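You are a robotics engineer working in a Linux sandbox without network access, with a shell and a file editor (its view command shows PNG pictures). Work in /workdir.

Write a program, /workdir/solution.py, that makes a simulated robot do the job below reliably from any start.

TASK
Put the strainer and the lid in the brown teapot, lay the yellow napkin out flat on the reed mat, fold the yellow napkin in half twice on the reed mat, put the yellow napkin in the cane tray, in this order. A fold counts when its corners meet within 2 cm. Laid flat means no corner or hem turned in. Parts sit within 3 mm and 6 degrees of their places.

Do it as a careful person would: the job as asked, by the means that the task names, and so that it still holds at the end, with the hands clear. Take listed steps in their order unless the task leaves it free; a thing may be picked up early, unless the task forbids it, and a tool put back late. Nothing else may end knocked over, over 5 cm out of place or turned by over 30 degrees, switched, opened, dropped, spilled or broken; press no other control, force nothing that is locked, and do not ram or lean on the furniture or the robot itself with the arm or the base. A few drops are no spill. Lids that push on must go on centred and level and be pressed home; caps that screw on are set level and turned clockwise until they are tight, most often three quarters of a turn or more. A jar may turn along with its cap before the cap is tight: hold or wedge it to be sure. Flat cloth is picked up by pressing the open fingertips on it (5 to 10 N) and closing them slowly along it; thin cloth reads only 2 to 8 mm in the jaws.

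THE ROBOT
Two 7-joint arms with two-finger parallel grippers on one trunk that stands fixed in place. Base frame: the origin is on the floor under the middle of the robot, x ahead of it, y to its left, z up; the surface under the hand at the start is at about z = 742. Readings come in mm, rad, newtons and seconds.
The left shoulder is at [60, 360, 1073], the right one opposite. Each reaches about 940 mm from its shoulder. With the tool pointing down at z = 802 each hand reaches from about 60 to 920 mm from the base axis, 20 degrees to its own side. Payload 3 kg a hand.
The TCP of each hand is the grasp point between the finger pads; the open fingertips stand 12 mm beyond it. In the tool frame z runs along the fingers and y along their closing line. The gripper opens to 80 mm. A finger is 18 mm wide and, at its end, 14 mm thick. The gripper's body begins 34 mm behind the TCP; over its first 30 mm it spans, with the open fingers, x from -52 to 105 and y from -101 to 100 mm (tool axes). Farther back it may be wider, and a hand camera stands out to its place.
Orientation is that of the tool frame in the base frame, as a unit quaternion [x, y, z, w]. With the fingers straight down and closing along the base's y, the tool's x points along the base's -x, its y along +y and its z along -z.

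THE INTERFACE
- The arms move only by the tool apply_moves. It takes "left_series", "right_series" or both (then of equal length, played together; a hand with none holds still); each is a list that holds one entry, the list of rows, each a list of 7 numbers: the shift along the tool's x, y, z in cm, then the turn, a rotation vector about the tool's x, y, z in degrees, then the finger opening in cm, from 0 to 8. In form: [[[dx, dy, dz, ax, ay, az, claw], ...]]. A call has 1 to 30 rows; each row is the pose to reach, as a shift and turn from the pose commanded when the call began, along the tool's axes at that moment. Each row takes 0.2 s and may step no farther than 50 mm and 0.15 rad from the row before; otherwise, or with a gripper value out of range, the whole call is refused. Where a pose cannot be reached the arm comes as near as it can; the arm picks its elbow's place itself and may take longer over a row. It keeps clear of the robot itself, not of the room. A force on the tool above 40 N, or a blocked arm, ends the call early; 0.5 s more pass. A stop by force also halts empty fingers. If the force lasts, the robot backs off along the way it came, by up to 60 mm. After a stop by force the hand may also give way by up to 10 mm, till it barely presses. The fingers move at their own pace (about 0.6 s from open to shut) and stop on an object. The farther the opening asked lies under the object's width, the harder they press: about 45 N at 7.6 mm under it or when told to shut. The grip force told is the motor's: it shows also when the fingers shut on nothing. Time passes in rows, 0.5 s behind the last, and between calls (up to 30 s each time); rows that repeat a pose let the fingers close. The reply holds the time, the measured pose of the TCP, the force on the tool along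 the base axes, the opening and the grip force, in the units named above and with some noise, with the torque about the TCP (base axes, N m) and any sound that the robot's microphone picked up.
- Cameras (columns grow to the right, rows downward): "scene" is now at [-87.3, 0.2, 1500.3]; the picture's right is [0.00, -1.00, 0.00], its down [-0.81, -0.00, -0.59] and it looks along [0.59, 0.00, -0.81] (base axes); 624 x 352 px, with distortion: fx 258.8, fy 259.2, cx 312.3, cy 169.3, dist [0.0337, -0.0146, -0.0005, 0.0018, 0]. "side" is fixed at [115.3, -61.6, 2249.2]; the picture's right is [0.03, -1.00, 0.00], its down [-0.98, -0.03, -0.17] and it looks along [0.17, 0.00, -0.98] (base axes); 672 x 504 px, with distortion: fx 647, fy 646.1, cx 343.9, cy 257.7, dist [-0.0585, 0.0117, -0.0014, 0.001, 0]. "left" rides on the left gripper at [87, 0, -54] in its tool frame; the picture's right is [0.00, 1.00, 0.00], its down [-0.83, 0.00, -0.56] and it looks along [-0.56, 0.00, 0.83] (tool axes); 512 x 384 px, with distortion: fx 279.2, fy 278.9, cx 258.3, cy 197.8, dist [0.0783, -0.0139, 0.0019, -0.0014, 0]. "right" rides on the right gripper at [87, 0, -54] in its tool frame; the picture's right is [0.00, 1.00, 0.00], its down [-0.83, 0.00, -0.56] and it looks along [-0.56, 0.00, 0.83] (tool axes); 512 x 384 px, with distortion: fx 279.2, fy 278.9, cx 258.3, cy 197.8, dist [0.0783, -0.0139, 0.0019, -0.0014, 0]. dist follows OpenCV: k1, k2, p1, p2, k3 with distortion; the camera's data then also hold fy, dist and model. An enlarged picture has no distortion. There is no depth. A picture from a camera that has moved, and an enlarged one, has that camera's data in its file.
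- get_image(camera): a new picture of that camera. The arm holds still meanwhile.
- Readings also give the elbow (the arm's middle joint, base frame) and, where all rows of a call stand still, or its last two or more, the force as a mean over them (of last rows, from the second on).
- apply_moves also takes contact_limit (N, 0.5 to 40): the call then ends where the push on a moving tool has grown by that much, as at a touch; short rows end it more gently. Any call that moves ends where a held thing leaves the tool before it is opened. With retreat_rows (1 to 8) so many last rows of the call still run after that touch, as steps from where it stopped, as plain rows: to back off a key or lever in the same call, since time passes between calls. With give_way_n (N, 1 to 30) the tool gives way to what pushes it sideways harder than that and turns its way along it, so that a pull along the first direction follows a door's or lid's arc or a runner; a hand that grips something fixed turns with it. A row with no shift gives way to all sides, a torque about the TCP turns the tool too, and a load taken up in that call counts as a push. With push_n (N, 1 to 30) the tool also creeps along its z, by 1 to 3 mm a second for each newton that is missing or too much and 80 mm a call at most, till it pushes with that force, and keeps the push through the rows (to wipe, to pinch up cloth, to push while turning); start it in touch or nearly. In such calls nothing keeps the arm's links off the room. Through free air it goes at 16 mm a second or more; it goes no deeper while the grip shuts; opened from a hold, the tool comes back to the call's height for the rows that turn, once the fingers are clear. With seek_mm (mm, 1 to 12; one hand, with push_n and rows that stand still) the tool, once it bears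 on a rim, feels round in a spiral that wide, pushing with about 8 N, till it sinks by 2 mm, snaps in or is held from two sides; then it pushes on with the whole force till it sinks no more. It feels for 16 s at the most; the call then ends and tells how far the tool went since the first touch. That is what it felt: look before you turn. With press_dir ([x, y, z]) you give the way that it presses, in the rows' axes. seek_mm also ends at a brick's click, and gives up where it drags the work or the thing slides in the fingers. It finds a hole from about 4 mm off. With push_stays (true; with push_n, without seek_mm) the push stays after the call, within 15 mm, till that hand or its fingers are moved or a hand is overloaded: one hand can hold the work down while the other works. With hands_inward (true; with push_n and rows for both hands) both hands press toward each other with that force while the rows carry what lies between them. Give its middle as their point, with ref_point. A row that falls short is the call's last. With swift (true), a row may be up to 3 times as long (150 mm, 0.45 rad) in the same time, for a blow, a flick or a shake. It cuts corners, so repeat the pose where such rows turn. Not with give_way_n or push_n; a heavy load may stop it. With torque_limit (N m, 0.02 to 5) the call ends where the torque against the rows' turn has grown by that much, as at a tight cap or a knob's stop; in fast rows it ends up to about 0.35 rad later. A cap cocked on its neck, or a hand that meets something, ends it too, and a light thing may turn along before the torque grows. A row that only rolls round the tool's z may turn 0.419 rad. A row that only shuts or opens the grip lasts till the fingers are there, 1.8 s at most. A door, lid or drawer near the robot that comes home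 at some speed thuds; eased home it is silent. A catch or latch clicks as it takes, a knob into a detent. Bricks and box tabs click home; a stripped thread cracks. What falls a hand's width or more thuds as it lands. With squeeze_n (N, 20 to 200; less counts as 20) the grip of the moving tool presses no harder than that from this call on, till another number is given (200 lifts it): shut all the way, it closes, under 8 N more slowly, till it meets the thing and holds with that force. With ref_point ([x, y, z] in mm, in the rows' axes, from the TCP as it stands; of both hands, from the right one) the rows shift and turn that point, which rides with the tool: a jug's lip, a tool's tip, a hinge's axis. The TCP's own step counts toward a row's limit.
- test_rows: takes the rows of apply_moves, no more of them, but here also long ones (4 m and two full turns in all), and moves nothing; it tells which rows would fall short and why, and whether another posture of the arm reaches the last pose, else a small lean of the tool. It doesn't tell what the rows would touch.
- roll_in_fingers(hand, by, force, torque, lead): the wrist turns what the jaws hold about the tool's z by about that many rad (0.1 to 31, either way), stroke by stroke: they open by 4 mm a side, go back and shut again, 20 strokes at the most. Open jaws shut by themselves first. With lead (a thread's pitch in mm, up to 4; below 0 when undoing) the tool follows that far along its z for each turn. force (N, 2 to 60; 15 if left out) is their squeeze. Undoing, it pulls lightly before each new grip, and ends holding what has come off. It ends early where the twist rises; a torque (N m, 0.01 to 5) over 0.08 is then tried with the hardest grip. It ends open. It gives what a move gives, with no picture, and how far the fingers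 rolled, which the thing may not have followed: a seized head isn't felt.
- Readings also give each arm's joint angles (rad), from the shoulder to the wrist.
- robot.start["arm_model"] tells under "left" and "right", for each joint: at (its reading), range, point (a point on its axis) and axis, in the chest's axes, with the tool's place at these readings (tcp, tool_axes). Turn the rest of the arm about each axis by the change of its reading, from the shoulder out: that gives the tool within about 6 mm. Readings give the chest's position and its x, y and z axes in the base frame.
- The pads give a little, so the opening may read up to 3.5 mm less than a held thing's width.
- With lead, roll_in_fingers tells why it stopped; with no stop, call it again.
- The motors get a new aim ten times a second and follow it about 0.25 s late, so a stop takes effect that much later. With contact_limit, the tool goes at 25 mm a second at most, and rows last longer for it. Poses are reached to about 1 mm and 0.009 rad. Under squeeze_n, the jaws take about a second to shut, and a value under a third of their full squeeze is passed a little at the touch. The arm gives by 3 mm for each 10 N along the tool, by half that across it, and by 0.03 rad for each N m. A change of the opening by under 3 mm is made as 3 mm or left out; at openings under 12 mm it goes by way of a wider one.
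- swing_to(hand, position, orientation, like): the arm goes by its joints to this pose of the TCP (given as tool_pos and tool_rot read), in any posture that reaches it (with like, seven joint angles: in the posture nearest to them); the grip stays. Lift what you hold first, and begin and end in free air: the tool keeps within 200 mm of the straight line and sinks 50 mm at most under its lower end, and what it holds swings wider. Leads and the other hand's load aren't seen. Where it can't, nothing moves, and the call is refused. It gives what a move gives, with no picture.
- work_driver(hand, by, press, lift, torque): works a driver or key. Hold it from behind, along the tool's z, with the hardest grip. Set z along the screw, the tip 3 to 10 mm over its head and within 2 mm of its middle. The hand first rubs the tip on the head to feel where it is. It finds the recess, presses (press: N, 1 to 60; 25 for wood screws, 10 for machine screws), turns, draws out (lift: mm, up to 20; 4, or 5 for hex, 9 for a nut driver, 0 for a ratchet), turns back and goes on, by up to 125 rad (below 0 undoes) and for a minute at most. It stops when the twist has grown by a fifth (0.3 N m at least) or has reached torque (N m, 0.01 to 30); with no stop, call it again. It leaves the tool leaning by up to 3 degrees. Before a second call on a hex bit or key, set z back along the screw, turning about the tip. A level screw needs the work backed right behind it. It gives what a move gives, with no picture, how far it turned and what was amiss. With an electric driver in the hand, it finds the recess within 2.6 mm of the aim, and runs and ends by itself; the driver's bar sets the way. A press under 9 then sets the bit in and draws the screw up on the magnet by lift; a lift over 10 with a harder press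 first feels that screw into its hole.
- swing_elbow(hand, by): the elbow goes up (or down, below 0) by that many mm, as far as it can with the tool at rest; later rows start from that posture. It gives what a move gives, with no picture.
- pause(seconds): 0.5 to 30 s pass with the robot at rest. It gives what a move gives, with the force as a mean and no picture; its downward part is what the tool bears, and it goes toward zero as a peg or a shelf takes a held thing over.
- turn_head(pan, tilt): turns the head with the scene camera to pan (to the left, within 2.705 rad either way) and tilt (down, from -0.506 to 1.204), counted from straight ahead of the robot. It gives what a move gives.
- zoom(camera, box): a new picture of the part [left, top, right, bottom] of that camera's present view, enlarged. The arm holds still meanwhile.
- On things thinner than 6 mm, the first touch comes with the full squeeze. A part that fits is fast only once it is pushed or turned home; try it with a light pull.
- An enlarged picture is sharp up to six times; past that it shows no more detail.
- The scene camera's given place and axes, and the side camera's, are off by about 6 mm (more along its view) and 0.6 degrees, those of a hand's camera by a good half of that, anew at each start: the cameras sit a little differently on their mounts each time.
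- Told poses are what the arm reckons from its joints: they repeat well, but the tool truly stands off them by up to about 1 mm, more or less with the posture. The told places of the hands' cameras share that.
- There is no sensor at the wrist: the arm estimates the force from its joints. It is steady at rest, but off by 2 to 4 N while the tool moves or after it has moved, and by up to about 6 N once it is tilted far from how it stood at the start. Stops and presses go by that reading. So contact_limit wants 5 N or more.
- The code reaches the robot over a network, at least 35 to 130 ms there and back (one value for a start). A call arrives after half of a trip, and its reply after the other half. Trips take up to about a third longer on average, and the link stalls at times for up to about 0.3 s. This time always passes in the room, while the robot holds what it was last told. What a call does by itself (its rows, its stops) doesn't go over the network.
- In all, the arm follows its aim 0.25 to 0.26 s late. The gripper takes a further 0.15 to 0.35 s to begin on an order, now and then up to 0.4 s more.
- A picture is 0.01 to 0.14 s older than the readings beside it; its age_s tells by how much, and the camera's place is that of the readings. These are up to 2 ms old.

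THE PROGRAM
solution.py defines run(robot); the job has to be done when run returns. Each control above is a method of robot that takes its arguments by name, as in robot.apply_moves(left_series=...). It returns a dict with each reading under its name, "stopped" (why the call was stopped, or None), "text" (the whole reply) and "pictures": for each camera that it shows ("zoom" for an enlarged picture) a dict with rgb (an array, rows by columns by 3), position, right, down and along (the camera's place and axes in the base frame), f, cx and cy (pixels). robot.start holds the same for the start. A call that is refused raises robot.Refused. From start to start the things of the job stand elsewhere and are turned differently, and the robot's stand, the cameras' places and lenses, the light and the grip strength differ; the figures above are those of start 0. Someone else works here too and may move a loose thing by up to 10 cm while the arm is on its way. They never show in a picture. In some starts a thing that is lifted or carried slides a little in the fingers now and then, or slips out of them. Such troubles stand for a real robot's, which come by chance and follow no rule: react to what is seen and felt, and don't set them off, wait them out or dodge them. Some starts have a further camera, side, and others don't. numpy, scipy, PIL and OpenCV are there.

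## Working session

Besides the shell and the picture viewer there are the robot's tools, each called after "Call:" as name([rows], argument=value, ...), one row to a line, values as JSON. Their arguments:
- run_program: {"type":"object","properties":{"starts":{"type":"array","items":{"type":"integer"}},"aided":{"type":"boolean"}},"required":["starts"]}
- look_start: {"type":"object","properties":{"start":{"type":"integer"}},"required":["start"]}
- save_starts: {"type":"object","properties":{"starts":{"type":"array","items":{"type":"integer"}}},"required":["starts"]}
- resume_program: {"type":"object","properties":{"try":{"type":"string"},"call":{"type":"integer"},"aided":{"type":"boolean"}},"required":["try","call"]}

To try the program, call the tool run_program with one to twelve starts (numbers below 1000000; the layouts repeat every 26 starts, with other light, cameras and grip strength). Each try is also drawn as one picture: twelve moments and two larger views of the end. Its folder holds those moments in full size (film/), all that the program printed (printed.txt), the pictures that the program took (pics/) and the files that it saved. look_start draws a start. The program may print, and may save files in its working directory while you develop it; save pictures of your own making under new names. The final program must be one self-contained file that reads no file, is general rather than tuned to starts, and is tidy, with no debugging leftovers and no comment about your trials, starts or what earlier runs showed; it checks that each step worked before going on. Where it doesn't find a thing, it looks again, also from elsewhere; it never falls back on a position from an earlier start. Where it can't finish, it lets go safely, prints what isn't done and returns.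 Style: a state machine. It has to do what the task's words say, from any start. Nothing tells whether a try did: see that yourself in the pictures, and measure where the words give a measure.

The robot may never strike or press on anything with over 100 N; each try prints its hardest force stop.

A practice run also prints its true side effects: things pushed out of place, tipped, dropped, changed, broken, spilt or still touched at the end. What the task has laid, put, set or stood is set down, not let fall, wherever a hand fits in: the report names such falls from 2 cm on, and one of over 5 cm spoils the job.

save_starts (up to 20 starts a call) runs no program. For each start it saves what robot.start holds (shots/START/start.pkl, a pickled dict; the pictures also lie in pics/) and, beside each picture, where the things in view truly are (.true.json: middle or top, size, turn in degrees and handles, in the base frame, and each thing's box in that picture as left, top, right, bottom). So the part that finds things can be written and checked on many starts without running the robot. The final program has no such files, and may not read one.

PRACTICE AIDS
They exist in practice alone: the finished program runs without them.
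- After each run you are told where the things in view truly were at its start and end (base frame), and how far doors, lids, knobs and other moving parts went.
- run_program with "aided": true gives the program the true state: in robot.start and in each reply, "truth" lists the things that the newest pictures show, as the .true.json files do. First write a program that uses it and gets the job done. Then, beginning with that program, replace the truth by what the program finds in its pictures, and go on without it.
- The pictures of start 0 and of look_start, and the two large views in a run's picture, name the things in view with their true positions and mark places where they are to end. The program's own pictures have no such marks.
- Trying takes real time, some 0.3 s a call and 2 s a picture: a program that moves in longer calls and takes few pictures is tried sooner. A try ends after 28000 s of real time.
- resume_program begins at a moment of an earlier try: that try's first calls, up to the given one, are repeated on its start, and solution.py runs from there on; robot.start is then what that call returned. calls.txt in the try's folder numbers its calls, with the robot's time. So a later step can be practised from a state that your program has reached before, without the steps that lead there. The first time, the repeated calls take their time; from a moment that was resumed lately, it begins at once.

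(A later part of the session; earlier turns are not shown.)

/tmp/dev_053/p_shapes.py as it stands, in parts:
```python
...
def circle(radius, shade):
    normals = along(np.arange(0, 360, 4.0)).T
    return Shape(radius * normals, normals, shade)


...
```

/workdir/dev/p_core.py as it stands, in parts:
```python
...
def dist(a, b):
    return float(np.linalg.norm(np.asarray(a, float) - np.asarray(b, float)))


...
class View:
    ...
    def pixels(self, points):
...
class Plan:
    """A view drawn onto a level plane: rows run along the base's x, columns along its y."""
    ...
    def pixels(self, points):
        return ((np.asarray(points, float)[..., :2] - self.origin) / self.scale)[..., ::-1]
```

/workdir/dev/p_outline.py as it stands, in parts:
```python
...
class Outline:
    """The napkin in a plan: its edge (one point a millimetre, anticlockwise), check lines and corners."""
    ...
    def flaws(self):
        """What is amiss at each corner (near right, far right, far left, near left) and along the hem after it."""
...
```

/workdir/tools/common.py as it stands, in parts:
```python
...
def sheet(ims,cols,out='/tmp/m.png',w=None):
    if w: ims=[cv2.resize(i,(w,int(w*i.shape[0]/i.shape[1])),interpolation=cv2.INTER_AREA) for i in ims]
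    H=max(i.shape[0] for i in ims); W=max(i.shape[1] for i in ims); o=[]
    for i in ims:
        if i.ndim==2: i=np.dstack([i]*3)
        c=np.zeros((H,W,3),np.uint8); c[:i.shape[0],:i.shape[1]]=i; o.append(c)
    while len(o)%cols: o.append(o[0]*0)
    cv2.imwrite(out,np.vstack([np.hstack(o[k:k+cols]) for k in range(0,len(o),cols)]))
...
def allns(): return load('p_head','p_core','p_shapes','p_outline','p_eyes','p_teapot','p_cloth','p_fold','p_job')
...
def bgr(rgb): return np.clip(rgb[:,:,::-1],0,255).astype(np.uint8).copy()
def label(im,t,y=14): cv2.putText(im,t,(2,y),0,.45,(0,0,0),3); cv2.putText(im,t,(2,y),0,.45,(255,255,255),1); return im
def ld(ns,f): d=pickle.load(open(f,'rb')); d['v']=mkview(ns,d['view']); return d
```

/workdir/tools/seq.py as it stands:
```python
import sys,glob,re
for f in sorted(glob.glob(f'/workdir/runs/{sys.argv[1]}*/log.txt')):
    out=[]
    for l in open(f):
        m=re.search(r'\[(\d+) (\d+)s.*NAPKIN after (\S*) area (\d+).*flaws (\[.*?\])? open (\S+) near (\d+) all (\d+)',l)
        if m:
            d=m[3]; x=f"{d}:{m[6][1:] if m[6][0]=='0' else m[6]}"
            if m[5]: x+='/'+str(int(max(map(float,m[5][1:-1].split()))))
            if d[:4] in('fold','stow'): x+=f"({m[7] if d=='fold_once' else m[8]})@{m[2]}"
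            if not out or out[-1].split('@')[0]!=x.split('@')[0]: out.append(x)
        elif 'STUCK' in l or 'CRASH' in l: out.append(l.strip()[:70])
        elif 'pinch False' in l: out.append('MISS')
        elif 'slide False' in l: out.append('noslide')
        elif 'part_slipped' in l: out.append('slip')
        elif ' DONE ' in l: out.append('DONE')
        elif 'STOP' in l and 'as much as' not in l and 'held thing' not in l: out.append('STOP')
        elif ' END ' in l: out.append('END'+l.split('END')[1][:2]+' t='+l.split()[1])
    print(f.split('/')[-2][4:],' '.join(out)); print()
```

```bash
cd /workdir; python3 tools/seq.py 083; python3 tools/f4.py 083; python3 tools/layers.py 083;  python3 tools/spread.py '083*' fold_again,stow
```

```text
start237 :.23 drag:.4 lay:.64 lay:.92/6 comb6:.95/1 iron3:.96/-2 tauten:.99/-5 fold_once:.5(13)@287 turn_strip:.5 fold_again:.27(22)@336 stow:.26(21)@369 DONE start_over:.42 lay:.91/35 noslide turn_round:.91/32 comb0:.97/7 comb2:.97/6 iron2:.99/-2 fold_once:.5(13)@522 turn_strip:.51 fold_again:.27(21)@570 stow:.25(20)@606 DONE start_over:.39 lay:.48 lay:.91/25 comb6:.96/1 iron2:.96/2 comb2:.96/1 fold_once:.49(13)@758 turn_strip:.5 fold_again:.27(25)@806 stow:.25(25)@840 start_over:.51 lay:.94/2 iron3:.95/2 iron4:.98/1 iron1:.95/-2 tauten:.99/-4 END 3 t=966s

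start241 :.22 drag:.41 lay:.77 lay:.96/-1 fold_once:.49(13)@214 turn_strip:.51 fold_again:.27(48)@262 start_over:.27 drag:.28 drag:.37 lay:.59 lay:.81 lay:.85/3303 noslide turn_round:.85/1918 noslide noslide noslide lay:.92/-1 tauten:.96/-1 fold_once:.49(30)@487 start_over:.38 lay:.82/10 STOP tauten:.83/3 lay:.95/10 comb0:.97/-3 tauten:.98/-3 fold_once:.97/1(287)@653 fold_once:.49(14)@684 turn_strip:.5 fold_again:.28(20)@732 start_over:.43 lay:.75 lay:.9/15 comb0:.94/10 comb2:.95/3 iron2:.95/3 comb2:.95/3 iron4:.96/4 comb4:.96/5 iron0:.97/3 END 2 t=973s

start243 :.23 drag:.44 lay:.93/15 comb3:.96/7 comb3:.95/5 iron3:.95/5 comb3:.96/5 lay:.96/10 comb2:.97/4 iron3:.95/-1 tauten:.99/0 fold_once:.49(11)@332 turn_strip:.5 fold_again:.28(22)@380 stow:.26(21)@414 start_over:.43 lay:.71 lay:.91/15 comb4:.94/16 comb2:.93/9 iron2:.94/5 iron4:.95/2 iron5:.91/1 iron6:.89/2 iron2:.89/8 iron2:.89/0 tauten:.93/2 tauten:.95/2 fold_once:.49(15)@675 turn_strip:.5 fold_again:.27(17)@722 stow:.25(18)@755 DONE start_over:.44 lay:.9/25 comb4:.93/13 comb2:.93/15 iron2:.89/11 comb2:.92/12 iron2:.88/11 MISS lay:.86/11 comb2:.92/8 iron2:.94/3 iron4:.95/0 END 2 t=971s

start245 :.23 drag:.26 lay:.33 lay:.37 lay:.41 lay:.62 drag:.36 lay:.79 lay:.87/25 comb0:.92/15 comb6:.95/3 iron4:.96/1 iron7:.97/-3 tauten:.98/-2 fold_once:.96/-5(290)@445 fold_once:.96/-4(288)@471 fold_once:.5(12)@502 turn_strip:.5 fold_again:.26(20)@560 stow:.25(25)@594 start_over:.56 lay:.87/35 comb2:.94/8 comb0:.95/8 comb4:.95/8 iron4:.97/0 fold_once:.51(22)@751 start_over:.4 lay:.42 lay:.39 drag:.36 lay:.86/37 noslide turn_round:.87/9 tauten:.87/9 lay:.95/16 comb2:.95/6 END 2 t=969s

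start246 :.2 drag:.35 lay:.39 MISS lay:.39 lay:.61 lay:.89/22 comb4:.9/32 iron4:.91/45 lay:.93/28 comb4:.94/1 iron5:.95/-1 fold_once:.5(7)@358 turn_strip:.5 fold_again:.26(22)@409 stow:.24(20)@449 DONE start_over:.42 lay:.89/30 comb0:.96/3 iron5:.92/3 iron4:.93/4 comb4:.94/4 iron4:.91/5 MISS lay:.89/16 comb6:.94/3 iron5:.93/2 iron4:.94/4 comb4:.95/1 tauten:.95/2 lay:.92/4 iron7:.9/2 iron2:.9/2 tauten:.96/3 comb7:.96/4 iron7:.92/1 tauten:.96/1 fold_once:.5(13)@837 turn_strip:.5 fold_again:.28(38)@889 stow:.26(33)@931 DONE start_over:.4 MISS END 2 t=974s

start247 :.21 drag:.41 lay:.71 MISS lay:.7 lay:.73 lay:.91/12 comb6:.97/0 tauten:.99/0 fold_once:.5(6)@330 turn_strip:.51 fold_again:.51(297)@358 fold_again:.27(15)@394 stow:.26(16)@427 DONE start_over:.23 peel:.53 lay:.77 lay:.95/-4 centre:.94/-4 tauten:.98/-6 fold_once:.5(4)@601 turn_strip:.51 fold_again:.5(291)@647 fold_again:.28(31)@688 stow:.26(28)@722 DONE start_over:.29 lay:.31 drag:.35 lay:.39 lay:.64 lay:.73 lay:.91/16 noslide turn_round:.91/17 comb6:.94/10 noslide turn_round:.94/10 END 2 t=965s

start248 :.22 drag:.34 lay:.6 lay:.93/6 comb2:.94/8 iron2:.94/8 comb2:.94/7 iron2:.94/8 MISS lay:.93/8 comb2:.95/7 iron2:.95/7 comb2:.95/7 iron2:.95/8 lay:.95/5 comb2:.96/6 iron2:.96/6 lay:.96/6 comb2:.96/6 iron2:.96/6 comb2:.96/7 iron2:.96/6 lay:.95/5 comb2:.95/6 iron2:.95/6 comb2:.96/6 iron2:.96/6 lay:.96/6 comb2:.96/6 iron2:.96/6 lay:.97/6 comb2:.96/6 iron2:.96/7 comb2:.96/7 iron2:.96/6 lay:.96/5 comb2:.96/7 iron2:.96/6 comb2:.96/6 iron2:.96/7 lay:.96/6 comb2:.96/6 iron2:.96/6 lay:.97/5 comb2:.96/6 iron2:.96/6 comb2:.97/6 iron2:.97/6 lay:.97/6 comb2:.97/7 iron2:.97/6 comb2:.96/6 iron2:.96/5 lay:.97/5 comb2:.96/6 iron2:.96/6 comb2:.97/6 iron2:.97/6 END 2 t=976s

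start249 :.23 drag:.3 lay:.59 lay:.88/14 tauten:.94/-3 tauten:.94/-4 tauten:.96/-4 fold_once:.48(11)@263 start_over:.34 lay:.6 lay:.57 lay:.89/14 comb6:.93/12 comb0:.94/13 iron0:.96/2 iron5:.93/7 comb4:.94/6 iron4:.92/3 turn_round:.92/4 comb7:.94/-1 tauten:.96/-2 fold_once:.5(13)@553 turn_strip:.5 STOP fold_again:.5(285)@584 fold_again:.5(294)@615 fold_again:.5(296)@644 fold_again:.27(110)@676 start_over:.37 lay:.7 lay:.96/0 iron6:.97/-3 tauten:.97/-3 tauten:.97/-4 fold_once:.49(13)@802 turn_strip:.5 fold_again:.27(29)@851 stow:.26(30)@890 DONE start_over:.26 peel:.32 END 2 t=968s

start251 :.21 drag:.38 MISS lay:.38 lay:.62 lay:.92/31 noslide turn_round:.93/30 comb0:.97/1 iron2:.98/-4 tauten:.99/-4 fold_once:.5(11)@318 turn_strip:.51 fold_again:.5(295)@365 fold_again:.28(23)@398 start_over:.45 peel:.43 lay:.91/7 comb6:.95/-2 fold_once:.5(19)@528 turn_strip:.5 fold_again:.27(18)@576 stow:.25(17)@610 DONE start_over:.4 peel:.39 lay:.51 lay:.87/14 tauten:.87/11 tauten:.87/12 lay:.89/26 comb6:.94/5 iron6:.96/-1 tauten:.99/-1 fold_once:.5(13)@855 turn_strip:.5 fold_again:.28(21)@902 start_over:.44 peel:.42 END 2 t=987s

start255 :.26 drag:.28 drag:.41 lay:.4 lay:.65 lay:.77 MISS lay:.79 lay:.85/37 comb4:.91/15 iron4:.92/12 comb0:.94/12 iron0:.94/9 comb0:.95/8 iron0:.9/14 lay:.92/5 comb0:.95/5 iron0:.97/8 comb0:.96/9 iron0:.88/12 lay:.93/4 STOP iron7:.93/4 iron0:.93/6 comb0:.94/6 centre:.95/5 centre:.94/7 iron0:.94/6 lay:.93/4 STOP iron7:.93/5 comb0:.95/5 iron0:.95/7 comb0:.95/5 iron0:.96/6 lay:.92/10 comb2:.95/5 comb6:.95/5 iron6:.96/5 comb6:.96/5 iron2:.96/5 comb6:.96/4 MISS END 2 t=966s

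start257 :.22 drag:.35 lay:.6 lay:.75 lay:.87/0 tauten:.88/1 MISS lay:.86/8 comb2:.94/6 iron2:.94/8 comb2:.95/8 iron2:.95/8 lay:.94/8 comb2:.95/8 iron2:.97/2 iron6:.97/-1 fold_once:.95/0(285)@424 fold_once:.49(15)@456 turn_strip:.5 fold_again:.27(169)@503 start_over:.31 lay:.45 lay:.48 lay:.87/41 comb4:.91/23 iron4:.89/31 lay:.92/13 comb4:.92/14 iron4:.93/12 comb6:.95/11 iron6:.97/8 comb6:.96/6 comb2:.96/6 iron6:.97/8 MISS lay:.94/22 comb2:.96/7 lay:.95/14 comb6:.96/11 iron6:.96/8 comb6:.97/7 iron6:.97/8 lay:.94/15 END 2 t=964s

start259 :.25 drag:.32 lay:.47 drag:.54 lay:.91/11 noslide turn_round:.78 MISS lay:.77 MISS lay:.77 lay:.83/33 tauten:.86/37 comb0:.91/19 noslide noslide noslide noslide turn_round:.91/20 iron4:.91/19 lay:.89/17 tauten:.92/17 noslide turn_round:.73 MISS lay:.72 MISS lay:.7 drag:.43 lay:.78 MISS lay:.76 lay:.75 MISS lay:.73 drag:.55 lay:.77 lay:.92/26 noslide turn_round:.85/17 tauten:.85/18 MISS lay:.84/21 tauten:.84/21 lay:.9/26 noslide turn_round:.88/10 comb6:.9/12 iron6:.93/30 lay:.92/18 noslide turn_round:.92/10 comb0:.94/9 noslide turn_round:.91/7 comb6:.93/13 iron6:.95/4 noslide turn_round:.94/4 comb0:.94/3 iron5:.95/1 END 3 t=978s

083_237 R o [2.5 3.1] L0 (286,289) far@grip ( -1, -1) tip@grip ( -0, -0) z (  7,-12) far@arc (  1, -2) unroll ( 37, 17) v ( 11, -9) {'slid over': np.int64(0)}
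083_237 R o [3.1 3.4] L0 (287,292) far@grip ( -3, -2) tip@grip ( -1, -0) z ( -8,-15) far@arc ( -3, -1) unroll ( 40, 24) v ( 11, -5) {'slid over': np.int64(0)}
083_237 R o [7.1 2.5] L0 (288,289) far@grip ( -3, -2) tip@grip (  0,  0) z ( 10, -2) far@arc (  1,  1) unroll ( 37, 14) v (  6,-18) {'slid over': np.int64(0)}
083_241 R o [2.7 2.4] L0 (289,283) far@grip ( -1, -1) tip@grip (  0, -0) z ( -1,-13) far@arc (  3,  5) unroll ( 51, 25) v ( 19, -6) {'slid over': np.int64(0)}
083_241 R o [3.  2.7] L0 (281,286) far@grip ( -0, -1) tip@grip ( -0,  0) z (  5,-11) far@arc (  3,  2) unroll ( 37, 22) v ( 15, -0) {'slid over': np.int64(0)}
083_243 R o [1.8 2.6] L0 (289,286) far@grip ( -3, -3) tip@grip (  1, -0) z ( -8,-12) far@arc ( -3, -0) unroll ( 38, 26) v ( 18,  6) {'slid over': np.int64(0)}
083_243 R o [2.6 2.8] L0 (289,294) far@grip ( -2, -2) tip@grip ( -1, -1) z ( 10,-14) far@arc ( -4, -1) unroll ( 43, 35) v ( 14,  6) {'slid over': np.int64(0)}
083_245 R o [6.3 2.2] L0 (286,294) far@grip ( -1, -2) tip@grip (  1,  1) z ( 10,-13) far@arc (  1, -0) unroll ( 39, 27) v ( 11, -1) {'slid over': np.int64(0)}
083_246 L o [2.6 2.6] L0 (285,284) far@grip ( -1,  0) tip@grip ( -0, -0) z ( -4,-12) far@arc (  0,  3) unroll ( 46, 26) v ( 21,  1) {'slid over': np.int64(0)}
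083_246 L o [2.6 2.6] L0 (282,289) far@grip ( -6, -8) tip@grip (  0, -1) z (  8,-13) far@arc ( -6, -6) unroll ( 52, 48) v ( 30, 26) {'slid over': np.int64(0)}
083_247 R o [2.1 2.4] L0 (292,297) far@grip ( -5, -5) tip@grip (  1,  1) z ( 10, -2) far@arc ( -5, -4) unroll ( 34, 21) v ( 11, -1) {'slid over': np.int64(0), 'blocked': 1}
083_247 R o [2.8 2.4] L0 (288,285) far@grip ( -1, -3) tip@grip ( -3, -1) z ( 20,  2) far@arc ( -0,  1) unroll ( 58, 47) v ( 29, 18) {'slid over': np.int64(0), 'blocked': 1, 'missed': 1}
083_249 L o [9.8 2.4] L0 (290,291) far@grip ( -1, -1) tip@grip ( -5, -2) z (-12,-14) far@arc ( -2, -2) unroll ( 42,-65) v ( 19,-88) {'slid over': np.int64(0), 'jammed': 1, 'rolled up': 2}
083_249 L o [4.2 2.8] L0 (289,291) far@grip ( -3, -3) tip@grip ( -2, -0) z ( -6, -7) far@arc ( -1, -0) unroll ( 51, 49) v ( 28, 26) {'slid over': np.int64(1), 'jammed': 1}
083_251 R o [2.4 3.5] L0 (294,291) far@grip ( -3, -5) tip@grip ( -1, -0) z (-10,-13) far@arc ( -3, -4) unroll ( 40, 38) v ( 21, 19) {'slid over': np.int64(0), 'rolled up': 1}
083_251 R o [2.4 2.8] L0 (283,290) far@grip ( -2, -2) tip@grip (  0, -0) z ( -6,-11) far@arc (  3,  3) unroll ( 35, 30) v (  9,  4) {'slid over': np.int64(0)}
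083_251 R o [2.8 2.8] L0 (281,289) far@grip ( -1, -1) tip@grip ( -1,  0) z ( -1, -9) far@arc ( -1,  1) unroll ( 37, 34) v ( 16, 12) {'slid over': np.int64(0)}
083_257 R o [2.5 2.2] L0 (278,284) far@grip ( -1, -1) tip@grip (  0,-36) z ( -4,-34) far@arc ( -1,  0) unroll ( 32,-68) v (  8,-93) {'slid over': np.int64(0)}
237 | done v (-2,11,-9) u (3,9,12) z (3,10,16) | scoo v (-2,11,-8) u (3,8,10) z (3,10,16) | stow v (0,14,-6) u (1,5,6) z (4,10,16) base moved (11) jaw 2.8 23.9 head 33
237 | done v (-2,11,-5) u (3,12,13) z (0,7,15) | scoo v (-2,10,-6) u (3,12,11) z (0,8,15) | stow v (-1,12,-7) u (2,10,10) z (0,8,15) base moved (15) jaw 3.4 24.5 head 33
237 | done v (-2,6,-18) u (2,11,8) z (0,0,8) | scoo v (-2,7,-16) u (2,12,6) z (0,1,6) | stow v (-1,1,-23) u (1,8,4) z (0,3,7) base moved (15) jaw 2.8 23.6 head 34
243 | done v (2,18,6) u (-1,8,-3) z (0,10,15) | scoo v (2,19,5) u (-2,6,-4) z (0,10,16) | stow v (-6,6,-9) u (2,14,7) z (0,12,17) base moved (14) jaw 2.9 23.9 head 33
243 | done v (-2,14,6) u (3,7,10) z (0,2,8) | scoo v (-2,18,8) u (3,7,9) z (0,3,9) | stow v (-5,10,-2) u (1,8,12) z (0,6,8) base moved (3) jaw 3.4 23.5 head 33
245 | done v (-5,11,-1) u (0,-1,-1) z (0,-2,14) | scoo v (-4,11,-7) u (1,-2,-0) z (0,-2,16) | stow v (-6,2,-19) u (1,-3,-2) z (-1,0,14) base moved (18) jaw 2.6 23.7 head 34
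246 | done v (1,21,1) u (2,-0,6) z (1,6,15) | scoo v (1,20,-2) u (2,1,2) z (1,8,16) | stow v (-2,11,-8) u (2,2,7) z (0,12,17) base moved (16) jaw 3.6 23.7 head -34
246 | done v (-2,30,26) u (-1,-22,-5) z (1,0,11) | scoo v (-0,31,27) u (-1,-24,-8) z (1,-2,12) | stow v (-3,25,11) u (-1,-19,-4) z (1,0,17) base moved (16) jaw 2.6 23.7 head -33
247 | done v (0,11,-1) u (-6,5,8) z (1,0,8) | scoo v (1,11,-3) u (-5,6,6) z (1,0,8) | stow v (-1,10,-4) u (-5,6,5) z (1,1,9) base moved (14) jaw 3.5 23.4 head 33
247 | done v (-1,29,18) u (0,-1,-3) z (1,0,1) | scoo v (-1,29,17) u (-1,-4,-5) z (1,0,1) | stow v (-5,23,10) u (-2,-6,-8) z (1,0,2) base moved (24) jaw 2.8 23.8 head 36
249 | done v (1,28,26) u (1,-5,-5) z (1,8,9) | scoo v (2,31,30) u (0,-4,-5) z (1,9,9) | stow v (-1,26,16) u (1,-7,-1) z (1,11,12) base moved (7) jaw 2.4 23.4 head -34
251 | done v (-3,9,4) u (-6,3,5) z (1,10,12) | scoo v (-3,6,-2) u (-7,3,3) z (1,11,13) | stow v (-2,4,-4) u (-7,2,3) z (1,11,14) base moved (14) jaw 3.8 23.8 head 35
083_237 again plain 0.110 0.116 est 16 true2 20 true3 22 top-nearest 4 box [157. 158.]
083_237 stow plain 0.115 0.120 est 11 true2 20 true3 21 top-nearest 4 box [155. 156.]
083_237 again plain 0.120 0.120 est 18 true2 16 true3 21 top-nearest 1 box [153. 159.]
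083_237 stow plain 0.121 0.123 est 17 true2 19 true3 20 top-nearest 2 box [152. 159.]
083_237 again plain 0.116 0.103 est 22 true2 24 true3 25 top-nearest 8 box [156. 157.]
083_237 stow plain 0.099 0.117 est 19 true2 24 true3 25 top-nearest 7 box [150. 160.]
083_241 again plain 0.175 0.147 est 39 true2 45 true3 48 top-nearest 6 box [157. 162.]
083_241 again plain 0.109 0.104 est 20 true2 19 true3 20 top-nearest 3 box [159. 161.]
083_243 again plain 0.125 0.125 est 15 true2 19 true3 22 top-nearest 6 box [156. 158.]
083_243 stow plain 0.126 0.123 est 13 true2 17 true3 21 top-nearest 8 box [151. 164.]
083_243 again plain 0.129 0.124 est 16 true2 17 true3 17 top-nearest 7 box [155. 160.]
083_243 stow plain 0.122 0.128 est 14 true2 17 true3 18 top-nearest 5 box [153. 157.]
083_245 again plain 0.119 0.105 est 12 true2 16 true3 20 top-nearest 3 box [151. 154.]
083_245 stow plain 0.112 0.111 est 20 true2 21 true3 25 top-nearest 1 box [150. 150.]
083_246 again plain 0.107 0.102 est 17 true2 21 true3 22 top-nearest 9 box [153. 155.]
083_246 stow plain 0.103 0.106 est 9 true2 20 true3 20 top-nearest 5 box [144. 154.]
083_246 again plain 0.104 0.107 est 4 true2 38 true3 38 top-nearest 3 box [155. 158.]
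083_246 stow plain 0.104 0.099 est 16 true2 33 true3 33 top-nearest 4 box [150. 157.]
083_247 again plain 0.119 0.120 est 18 true2 15 true3 15 top-nearest 8 box [156. 157.]
083_247 stow plain 0.118 0.117 est 17 true2 16 true3 16 top-nearest 3 box [154. 156.]
083_247 again plain 0.118 0.118 est 9 true2 31 true3 31 top-nearest 2 box [153. 160.]
083_247 stow plain 0.116 0.118 est 11 true2 28 true3 28 top-nearest 5 box [153. 155.]
083_249 again plain 0.013 0.048 est 13 true2 110 true3 110 top-nearest 11 box [154. 163.]
083_249 again plain 0.105 0.110 est 3 true2 28 true3 29 top-nearest 4 box [154. 160.]
083_249 stow plain 0.112 0.122 est 16 true2 28 true3 30 top-nearest 6 box [154. 160.]
083_251 again plain 0.119 0.123 est 4 true2 21 true3 23 top-nearest 1 box [154. 165.]
083_251 again plain 0.117 0.115 est 8 true2 15 true3 18 top-nearest 4 box [155. 156.]
083_251 stow plain 0.112 0.114 est 10 true2 11 true3 17 top-nearest 2 box [149. 151.]
083_251 again plain 0.116 0.119 est 13 true2 18 true3 21 top-nearest 6 box [156. 161.]
083_257 again plain 0.006 0.096 est 4 true2 169 true3 169 top-nearest 2 box [152. 161.]
```

```bash
cd /workdir; cat > /tmp/c.py <<'E'
import sys; sys.path.insert(0,'/workdir/tools')
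from common import *
ns=allns(); globals().update(ns)
ims=[]
for a in sys.argv[1:]:
    run,_,sl=a.partition(':'); fs=sorted(glob.glob(f'/workdir/runs/{run}/v*spread_napkin.pkl'))
    for f in eval(f'fs[{sl}]'):
        d=ld(ns,f); T=d['truth']['yellow napkin']
        if T['lies_open']<.85: continue
        o=Outline(Plan(d['v'],d['c'],280,743,1.),np.zeros((560,560),bool)); F=o.flaws(); k=2*int(np.argmax([x.size for x in F[::2]])); fl=F[k]
        pl=Plan(d['v'],fl.point-20*fl.outward,50,743,100/240); im=bgr(pl.rgb)
        Cn=np.array(T['own_corners'],float); c=Cn[np.linalg.norm(Cn[:,:2]-fl.point,axis=1).argmin()]
        cv2.circle(im,tuple(pl.pixels(c).astype(int).tolist()),3,(0,0,255),-1); cv2.circle(im,tuple(pl.pixels(fl.point).astype(int).tolist()),3,(255,0,0),-1)
        im=im[::-1,::-1].copy(); label(im,f"{f.split('start')[1].split('_')[0]} {d['did']} {T['lies_open']}"); label(im,f'k{k} s{fl.size:.0f} d{dist(c[:2],fl.point):.0f} z{c[2]-742:.0f}',232); ims.append(im)
sheet(ims,8)
E
python3 /tmp/c.py 083_start248:3:35:2 083_start255:8:40:4 083_start257:6:14:2 083_start257:-12::3
```

```text
(no output)
```

View /tmp/m.png

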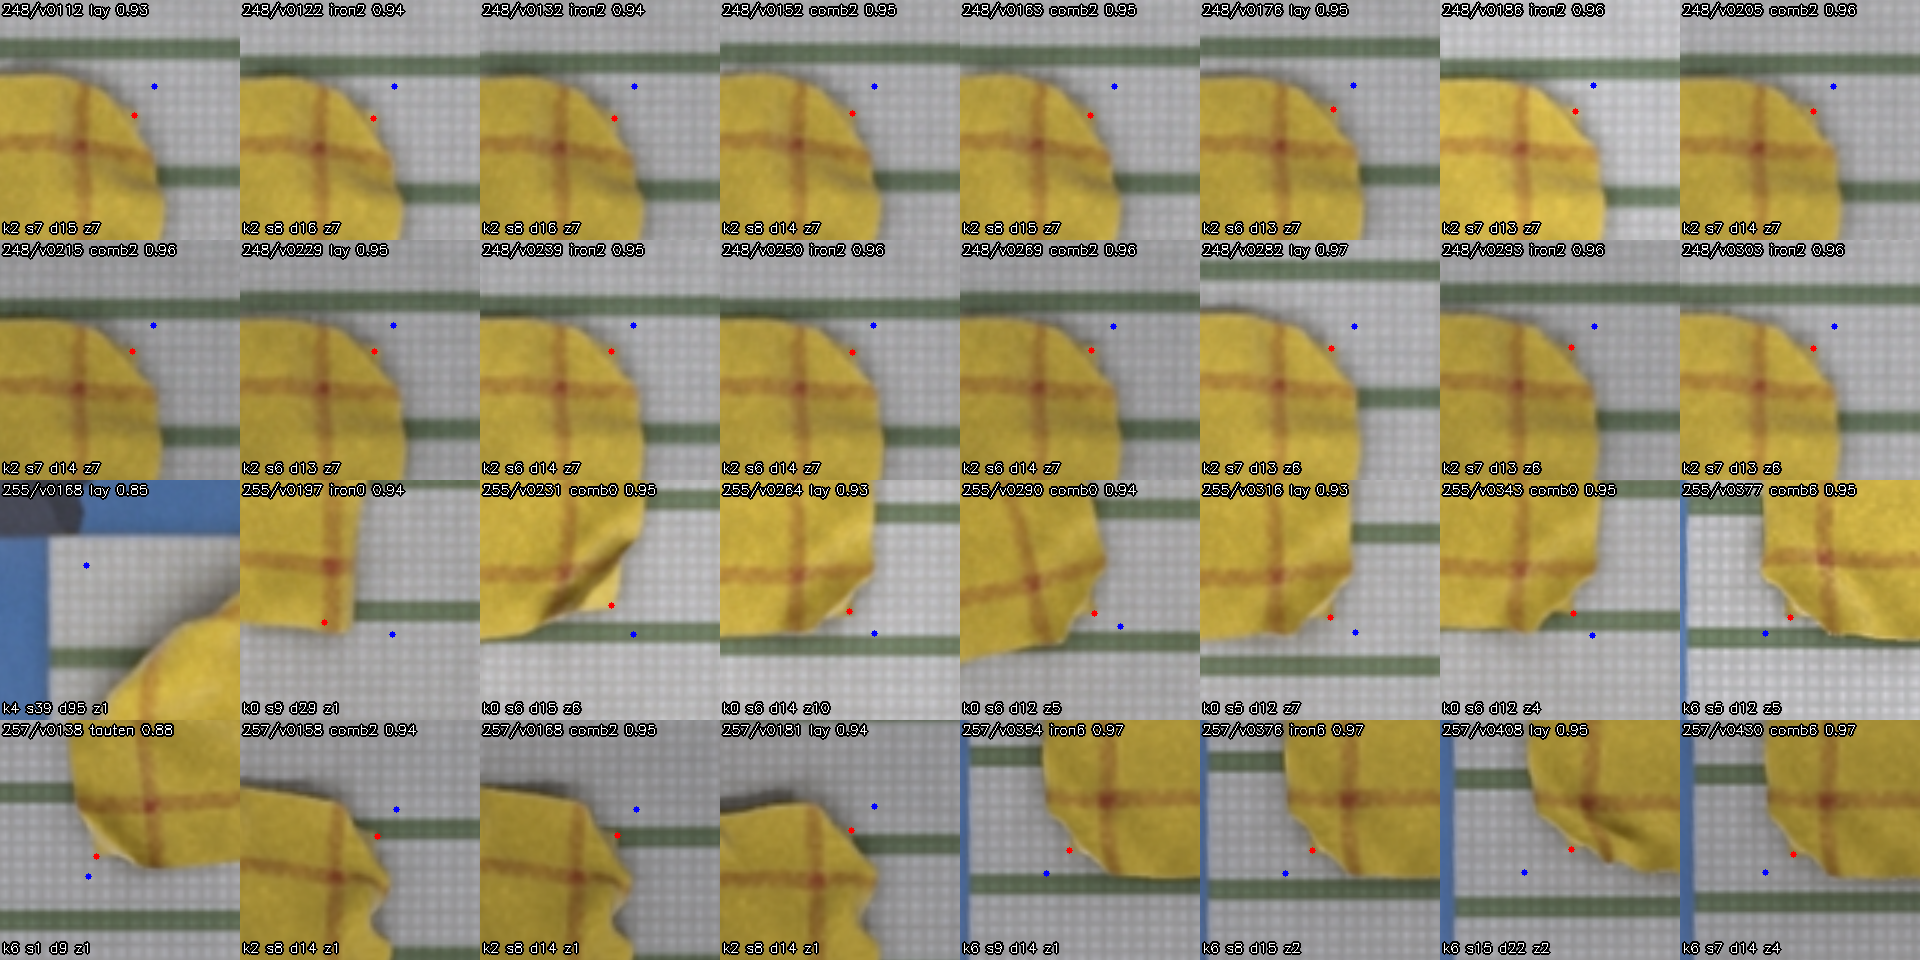

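```bash
cd /workdir; for f in runs/083*/log.txt; do tail -1 $f | cut -c1-30; done; ls -l --time-style=full-iso runs/083_start248/ | awk '{print $7,$9}' | sort | sed -n '2,4p;$p'; ls -ld --time-style=full-iso runs/083*  runs/082_start208 solution.py | awk '{print $7,$9}'; grep -n "STATE\|press\|NAPKIN" runs/083_start248/log.txt | sed -n 20,50p | cut -c1-220; ls runs/083_start248/memo* | head -20; cat dev/d_resume.py dev/x_until.py; sed -n 1,40p dev/x_lab3.py
```

```text
[423 966s 3660] END 3 open 0.4
[437 973s 3421] END 2 open 0.9
[441 971s 3075] END 2 open 0.9
[439 969s 3434] END 2 open 0.9
[442 974s 3333] END 2 open 0.4
[433 965s 3684] END 2 open 0.9
[462 976s 2760] END 2 open 0.9
[431 968s 3370] END 2 open 0.5
[432 987s 3486] END 2 open 0.4
[415 966s 2761] END 2 open 0.9
[449 964s 3005] END 2 open 0.9
[489 978s 3126] END 3 open 0.4
00:00:00.000000000 calls.txt
00:00:00.000000000 film.png
11:03:04.072896921 solution.py
11:50:24.754642287 film
10:46:13.926479866 runs/082_start208
12:05:11.466679687 runs/083_start237
12:01:11.334669559 runs/083_start241
11:55:27.118655040 runs/083_start243
12:02:12.006672118 runs/083_start245
11:59:46.770665992 runs/083_start246
12:06:31.394683058 runs/083_start247
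11:50:24.794642289 runs/083_start248
12:01:16.994669797 runs/083_start249
12:03:03.786674302 runs/083_start251
11:50:23.346642228 runs/083_start255
11:55:26.402655010 runs/083_start257
11:57:17.714659705 runs/083_start259
11:00:58.129995200 solution.py
51:[85 141s 299] NAPKIN after drag area 35 box [172.  283.9] flaws  open 0.34 near 146 all 257 [[601, 149, 744], [577, 259, 742], [528, 84, 743], [661, 16, 743]] 
52:[85 141s 299] STATE choose_hanging
53:[86 141s 300] STATE lay
54:[88 147s 312]    press [(0.3, 2.8), (0.2, 3.6)]
57:[94 159s 374]    press [(0.7, 4.7), (0.2, 4.8)]
58:[95 161s 383] STATE spread
59:[97 167s 398] NAPKIN after lay area 62 box [255.5 278.5] flaws  open 0.6 near 244 all 344 [[716, -146, 743], [701, 97, 748], [440, 60, 743], [451, -56, 743]] 
60:[97 167s 398] STATE choose_hanging
62:[99 167s 403] STATE lay
63:[101 174s 417]    press [(0.6, 5.2), (-0.0, 3.3)]
66:[107 187s 485]    press [(1.8, 9.3), (0.2, 3.0)]
67:[108 189s 493] STATE spread
70:[112 199s 513] NAPKIN after lay area 97 box [291.1 294.3] flaws [-6.1 -6.8  6.8  1.  -4.1 -4.1  2.5 -1.1] open 0.93 near 279 all 408 [[421, -139, 743], [699, -129, 749], [713, 146, 748], [431, 140, 743]] L[294 286 288
71:[112 199s 513] STATE smooth
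72:[112 199s 513] STATE comb
74:[116 210s 539] STATE centre
76:[118 216s 562] STATE spread
77:[120 220s 569] NAPKIN after comb2 area 98 box [292.  295.8] flaws [-6.4 -7.1  8.1  1.8 -4.7 -5.3  0.2 -2.8] open 0.94 near 281 all 410 [[426, -146, 743], [705, -138, 749], [721, 138, 747], [435, 135, 743]] L[295 288 2
78:[120 220s 569] STATE smooth
79:[120 220s 569] STATE iron
80:[120 220s 570] STATE spread
81:[122 222s 574] NAPKIN after iron2 area 98 box [291.7 296.4] flaws [-6.7 -6.2  8.3  2.5 -5.3 -5.4  2.1 -2.9] open 0.94 near 281 all 410 [[426, -146, 743], [705, -138, 749], [721, 138, 747], [435, 135, 743]] L[295 288 2
82:[122 222s 574] STATE smooth
83:[122 222s 574] STATE comb
85:[126 232s 601] STATE centre
87:[128 238s 625] STATE spread
88:[130 243s 632] NAPKIN after comb2 area 98 box [292.8 295.2] flaws [-7.  -6.8  7.3  1.7 -5.8 -6.4 -0.  -2.7] open 0.94 near 282 all 412 [[424, -145, 743], [704, -138, 749], [722, 139, 747], [435, 137, 743]] L[294 288 2
89:[130 243s 632] STATE smooth
90:[130 243s 632] STATE iron
91:[130 243s 632] STATE spread
92:[132 244s 635] NAPKIN after iron2 area 98 box [293.8 295.6] flaws [-6.8 -6.7  8.1  2.5 -5.2 -6.4  0.2 -2.6] open 0.94 near 282 all 412 [[424, -145, 743], [704, -138, 749], [722, 139, 747], [435, 137, 743]] L[295 288 2
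runs/083_start248/memo0011_find_part.pkl
runs/083_start248/memo0041_find_part.pkl
runs/083_start248/memo0071_spread.pkl
runs/083_start248/memo0083_spread.pkl
runs/083_start248/memo0095_spread.pkl
runs/083_start248/memo0108_spread.pkl
runs/083_start248/memo0118_spread.pkl
runs/083_start248/memo0120_spread.pkl
runs/083_start248/memo0128_spread.pkl
runs/083_start248/memo0130_spread.pkl
runs/083_start248/memo0140_spread.pkl
runs/083_start248/memo0150_spread.pkl
runs/083_start248/memo0152_spread.pkl
runs/083_start248/memo0160_spread.pkl
runs/083_start248/memo0163_spread.pkl
runs/083_start248/memo0174_spread.pkl
runs/083_start248/memo0182_spread.pkl
runs/083_start248/memo0184_spread.pkl
runs/083_start248/memo0195_spread.pkl
runs/083_start248/memo0203_spread.pkl
def resumed(robot):
    try: st=pickle.load(open(f'/workdir/shots/{START}/start.pkl','rb'))
    except Exception as e: log('no shots',e); raise
    note_truth(robot.start); r=robot.pause(seconds=0.5); note_truth(r)
    for k in ('arm_model','chest position'): r.setdefault(k,st[k])
    r['pictures']=st['pictures']
    for f in __import__('glob').glob(f'/workdir/shots/{START}/pics/*.true.json'):
        d=json.load(open(f))
        for t in (d if isinstance(d,list) else d.get('things',d)): TRUTH.setdefault(t['name'],t)
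    class R:
        start=r; Refused=robot.Refused
        def __getattr__(s,n): return getattr(robot,n)
    return R()
def which():
    L=open('/workdir/dev/queue.txt').read().split('\n'); open('/workdir/dev/queue.txt','w').write('\n'.join(L[1:])); log('EXP',L[0]); return L[0]
def snap(arms,tag,P,r=230,cam='scene'):
    if not hasattr(arms,'sv'): arms.sv=View(arms.call('get_image',camera='scene')['pictures']['scene'])
    v=arms.sv; u=v.pixels(P); r=r*v.focal[0]/((P-v.position)@v.axes[2])
    box=np.clip([u[0]-r,u[1]-r*.75,u[0]+r,u[1]+r*.75],0,[*v.size,*v.size])
    z=arms.call('zoom',camera=cam,box=[int(x) for x in box])['pictures']['zoom']['rgb']
    cv2.imwrite(f'snap{NCALL[0]:03d}_{tag}.png',z[:,:,::-1]); log(tag,truth_text())
HOOK['until']='spread'

def variant():
    p='/workdir/dev/queue.txt'; q=open(p).read().split(); open(p,'w').write(' '.join(q[1:])); log('VARIANT',q[0]); return q[0]
def snap(j,tag,hands=HANDS):
    for h in hands:
        r=j.arms.call('get_image',camera=h); cv2.imwrite(f's{NCALL[0]:03d}_{tag}_{h}.png',r['pictures'][h]['rgb'][:,:,::-1])
def zs(j,tag,h,w=110):
    r=j.arms.call('zoom',camera=h,box=[256-w,max(384-int(1.5*w),0),256+w,384]); cv2.imwrite(f's{NCALL[0]:03d}_{tag}_{h}.png',r['pictures']['zoom']['rgb'][:,:,::-1])
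def film(j,tag):
    if 'head' not in HOOK:
        j.arms.call('turn_head',pan=-0.45,tilt=0.85); HOOK['head']=View(j.arms.call('get_image',camera='scene')['pictures']['scene'])
    p=j.arms.pose('right')[0]; u=HOOK['head'].pixels([p[0],p[1]+40,790]); w=44
    r=j.arms.call('zoom',camera='scene',box=[int(u[0]-w),int(u[1]-.75*w),int(u[0]+w),int(u[1]+.75*w)]); cv2.imwrite(f's{NCALL[0]:03d}_{tag}.png',r['pictures']['zoom']['rgb'][:,:,::-1])
def own(tag,d):
    C=C4(); D=np.linalg.norm(C[:,None]-C,axis=-1).max(); s=across(d); b=C[C[:,2].argmin()] if not HOOK.get('ref') else C[HOOK['ref']]
    log('OWN',tag,*[np.array([(c-b)[:2]@d,(c-b)[:2]@s,c[2]-742]).round().astype(int) for c in C],f'3D {D:.0f}',JOB[0].arms.opening('right'))

_stage=stage
def stage(tag):
    _stage(tag); j=JOB[0]; own(tag,along(yaw_of(j.arms.pose('right')[1])-90))
def packet(j): j.napkin=j.see_napkin(); own('seen',-j.creases[1])
def creep(j,T=25):
    a=j.arms; C=C4(); c=C[:,:2].mean(0); m=j.see_napkin().middle; spot=c+unit(m-c)*16; S=lambda z,st:j.stop('right',spot,tool(0),z,0,st)
    a.travel({'right':S(120,45),'left':j.eyes.parked('left',m)}); a.move({'right':[S(30,30),S(0,4)]},rest=2); own('pressed',along(-90)); a.call('pause',seconds=T); a.move({'right':[S(40,10)]},rest=3); own('after',along(-90))
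def spin(j,by,shift=(0,0)):
    a=j.arms; m=j.napkin.middle; y0=-by/2+30; S=lambda k,z,st:j.stop('right',m+k*np.array(shift),tool(y0+k*by),z,80,st)
    a.travel({'right':S(0,120,45),'left':j.eyes.parked('left',m)}); a.move({'right':[S(0,30,40),S(0,10,12),S(0,1,3)]+[S(k,1,10) for k in np.linspace(0,1,20)]+[S(1,40,12)]})
    j.creases=[along(heading(c)+by) for c in j.creases]; j.napkin_at=m+shift; packet(j)
def put(**k): globals().update(k)
def sty(**k): put(STYLES=(*STYLES[:2],STYLES[2]._replace(**k)))
def go(j): log(j.stow().__name__); snap(j,'end',['right'])
def flip(j,bite=40,creep=.2,hang=118,tail=((175,116,20),(135,105,15),(100,80,15),(60,45,15),(20,20,15),(0,8,8)),aside=0,lay=True):
    a=j.arms; t=j.table; H=HANDS[1:]; sty(bite=float(bite))
    middle,*sides=j.napkin.box(); asd,f=(min((sign*unit(side) for side in sides for sign in(1,-1)),key=c.dot) for c in j.creases); side=np.sign(asd@across(f))
    near=Edge(Pair(j.napkin.nearest(middle-74*f+aside*asd),heading(f)+90,0.,0.),-f); L=along(t.tray_yaw); d=-across(L)
    far=Edge(Pair(t.tray+(side*aside-52)*L+78*d,t.tray_yaw,0.,0.),d)
    a.travel({'right':j.approach_edge(near)[1]['right'],'left':j.eyes.parked('left',middle)}); a.move(j.joined(j.approach_edge(near)[1:],H)); w=bite+8
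    a.move(j.joined(j.edge_stops(near,1.5,[(bite+creep*(w-c),c,-5,3) for c in(w,*np.linspace(w,0,12),0)]),H),lead=True); b=bite+creep*w
    j.lift(j.joined(j.edge_stops(near,1.5,[(b,0,5,3),(b+5,0,24,8)]),H),rest=1); own('lift',f)
    a.move(j.joined(j.edge_stops(near,0,[(b+15,0,55,15),(b+40,0,90,15),(b+75,0,hang,15),(b+90,0,hang+8,15)]),H),rest=1); own('hang',f); film(j,'hang')
```

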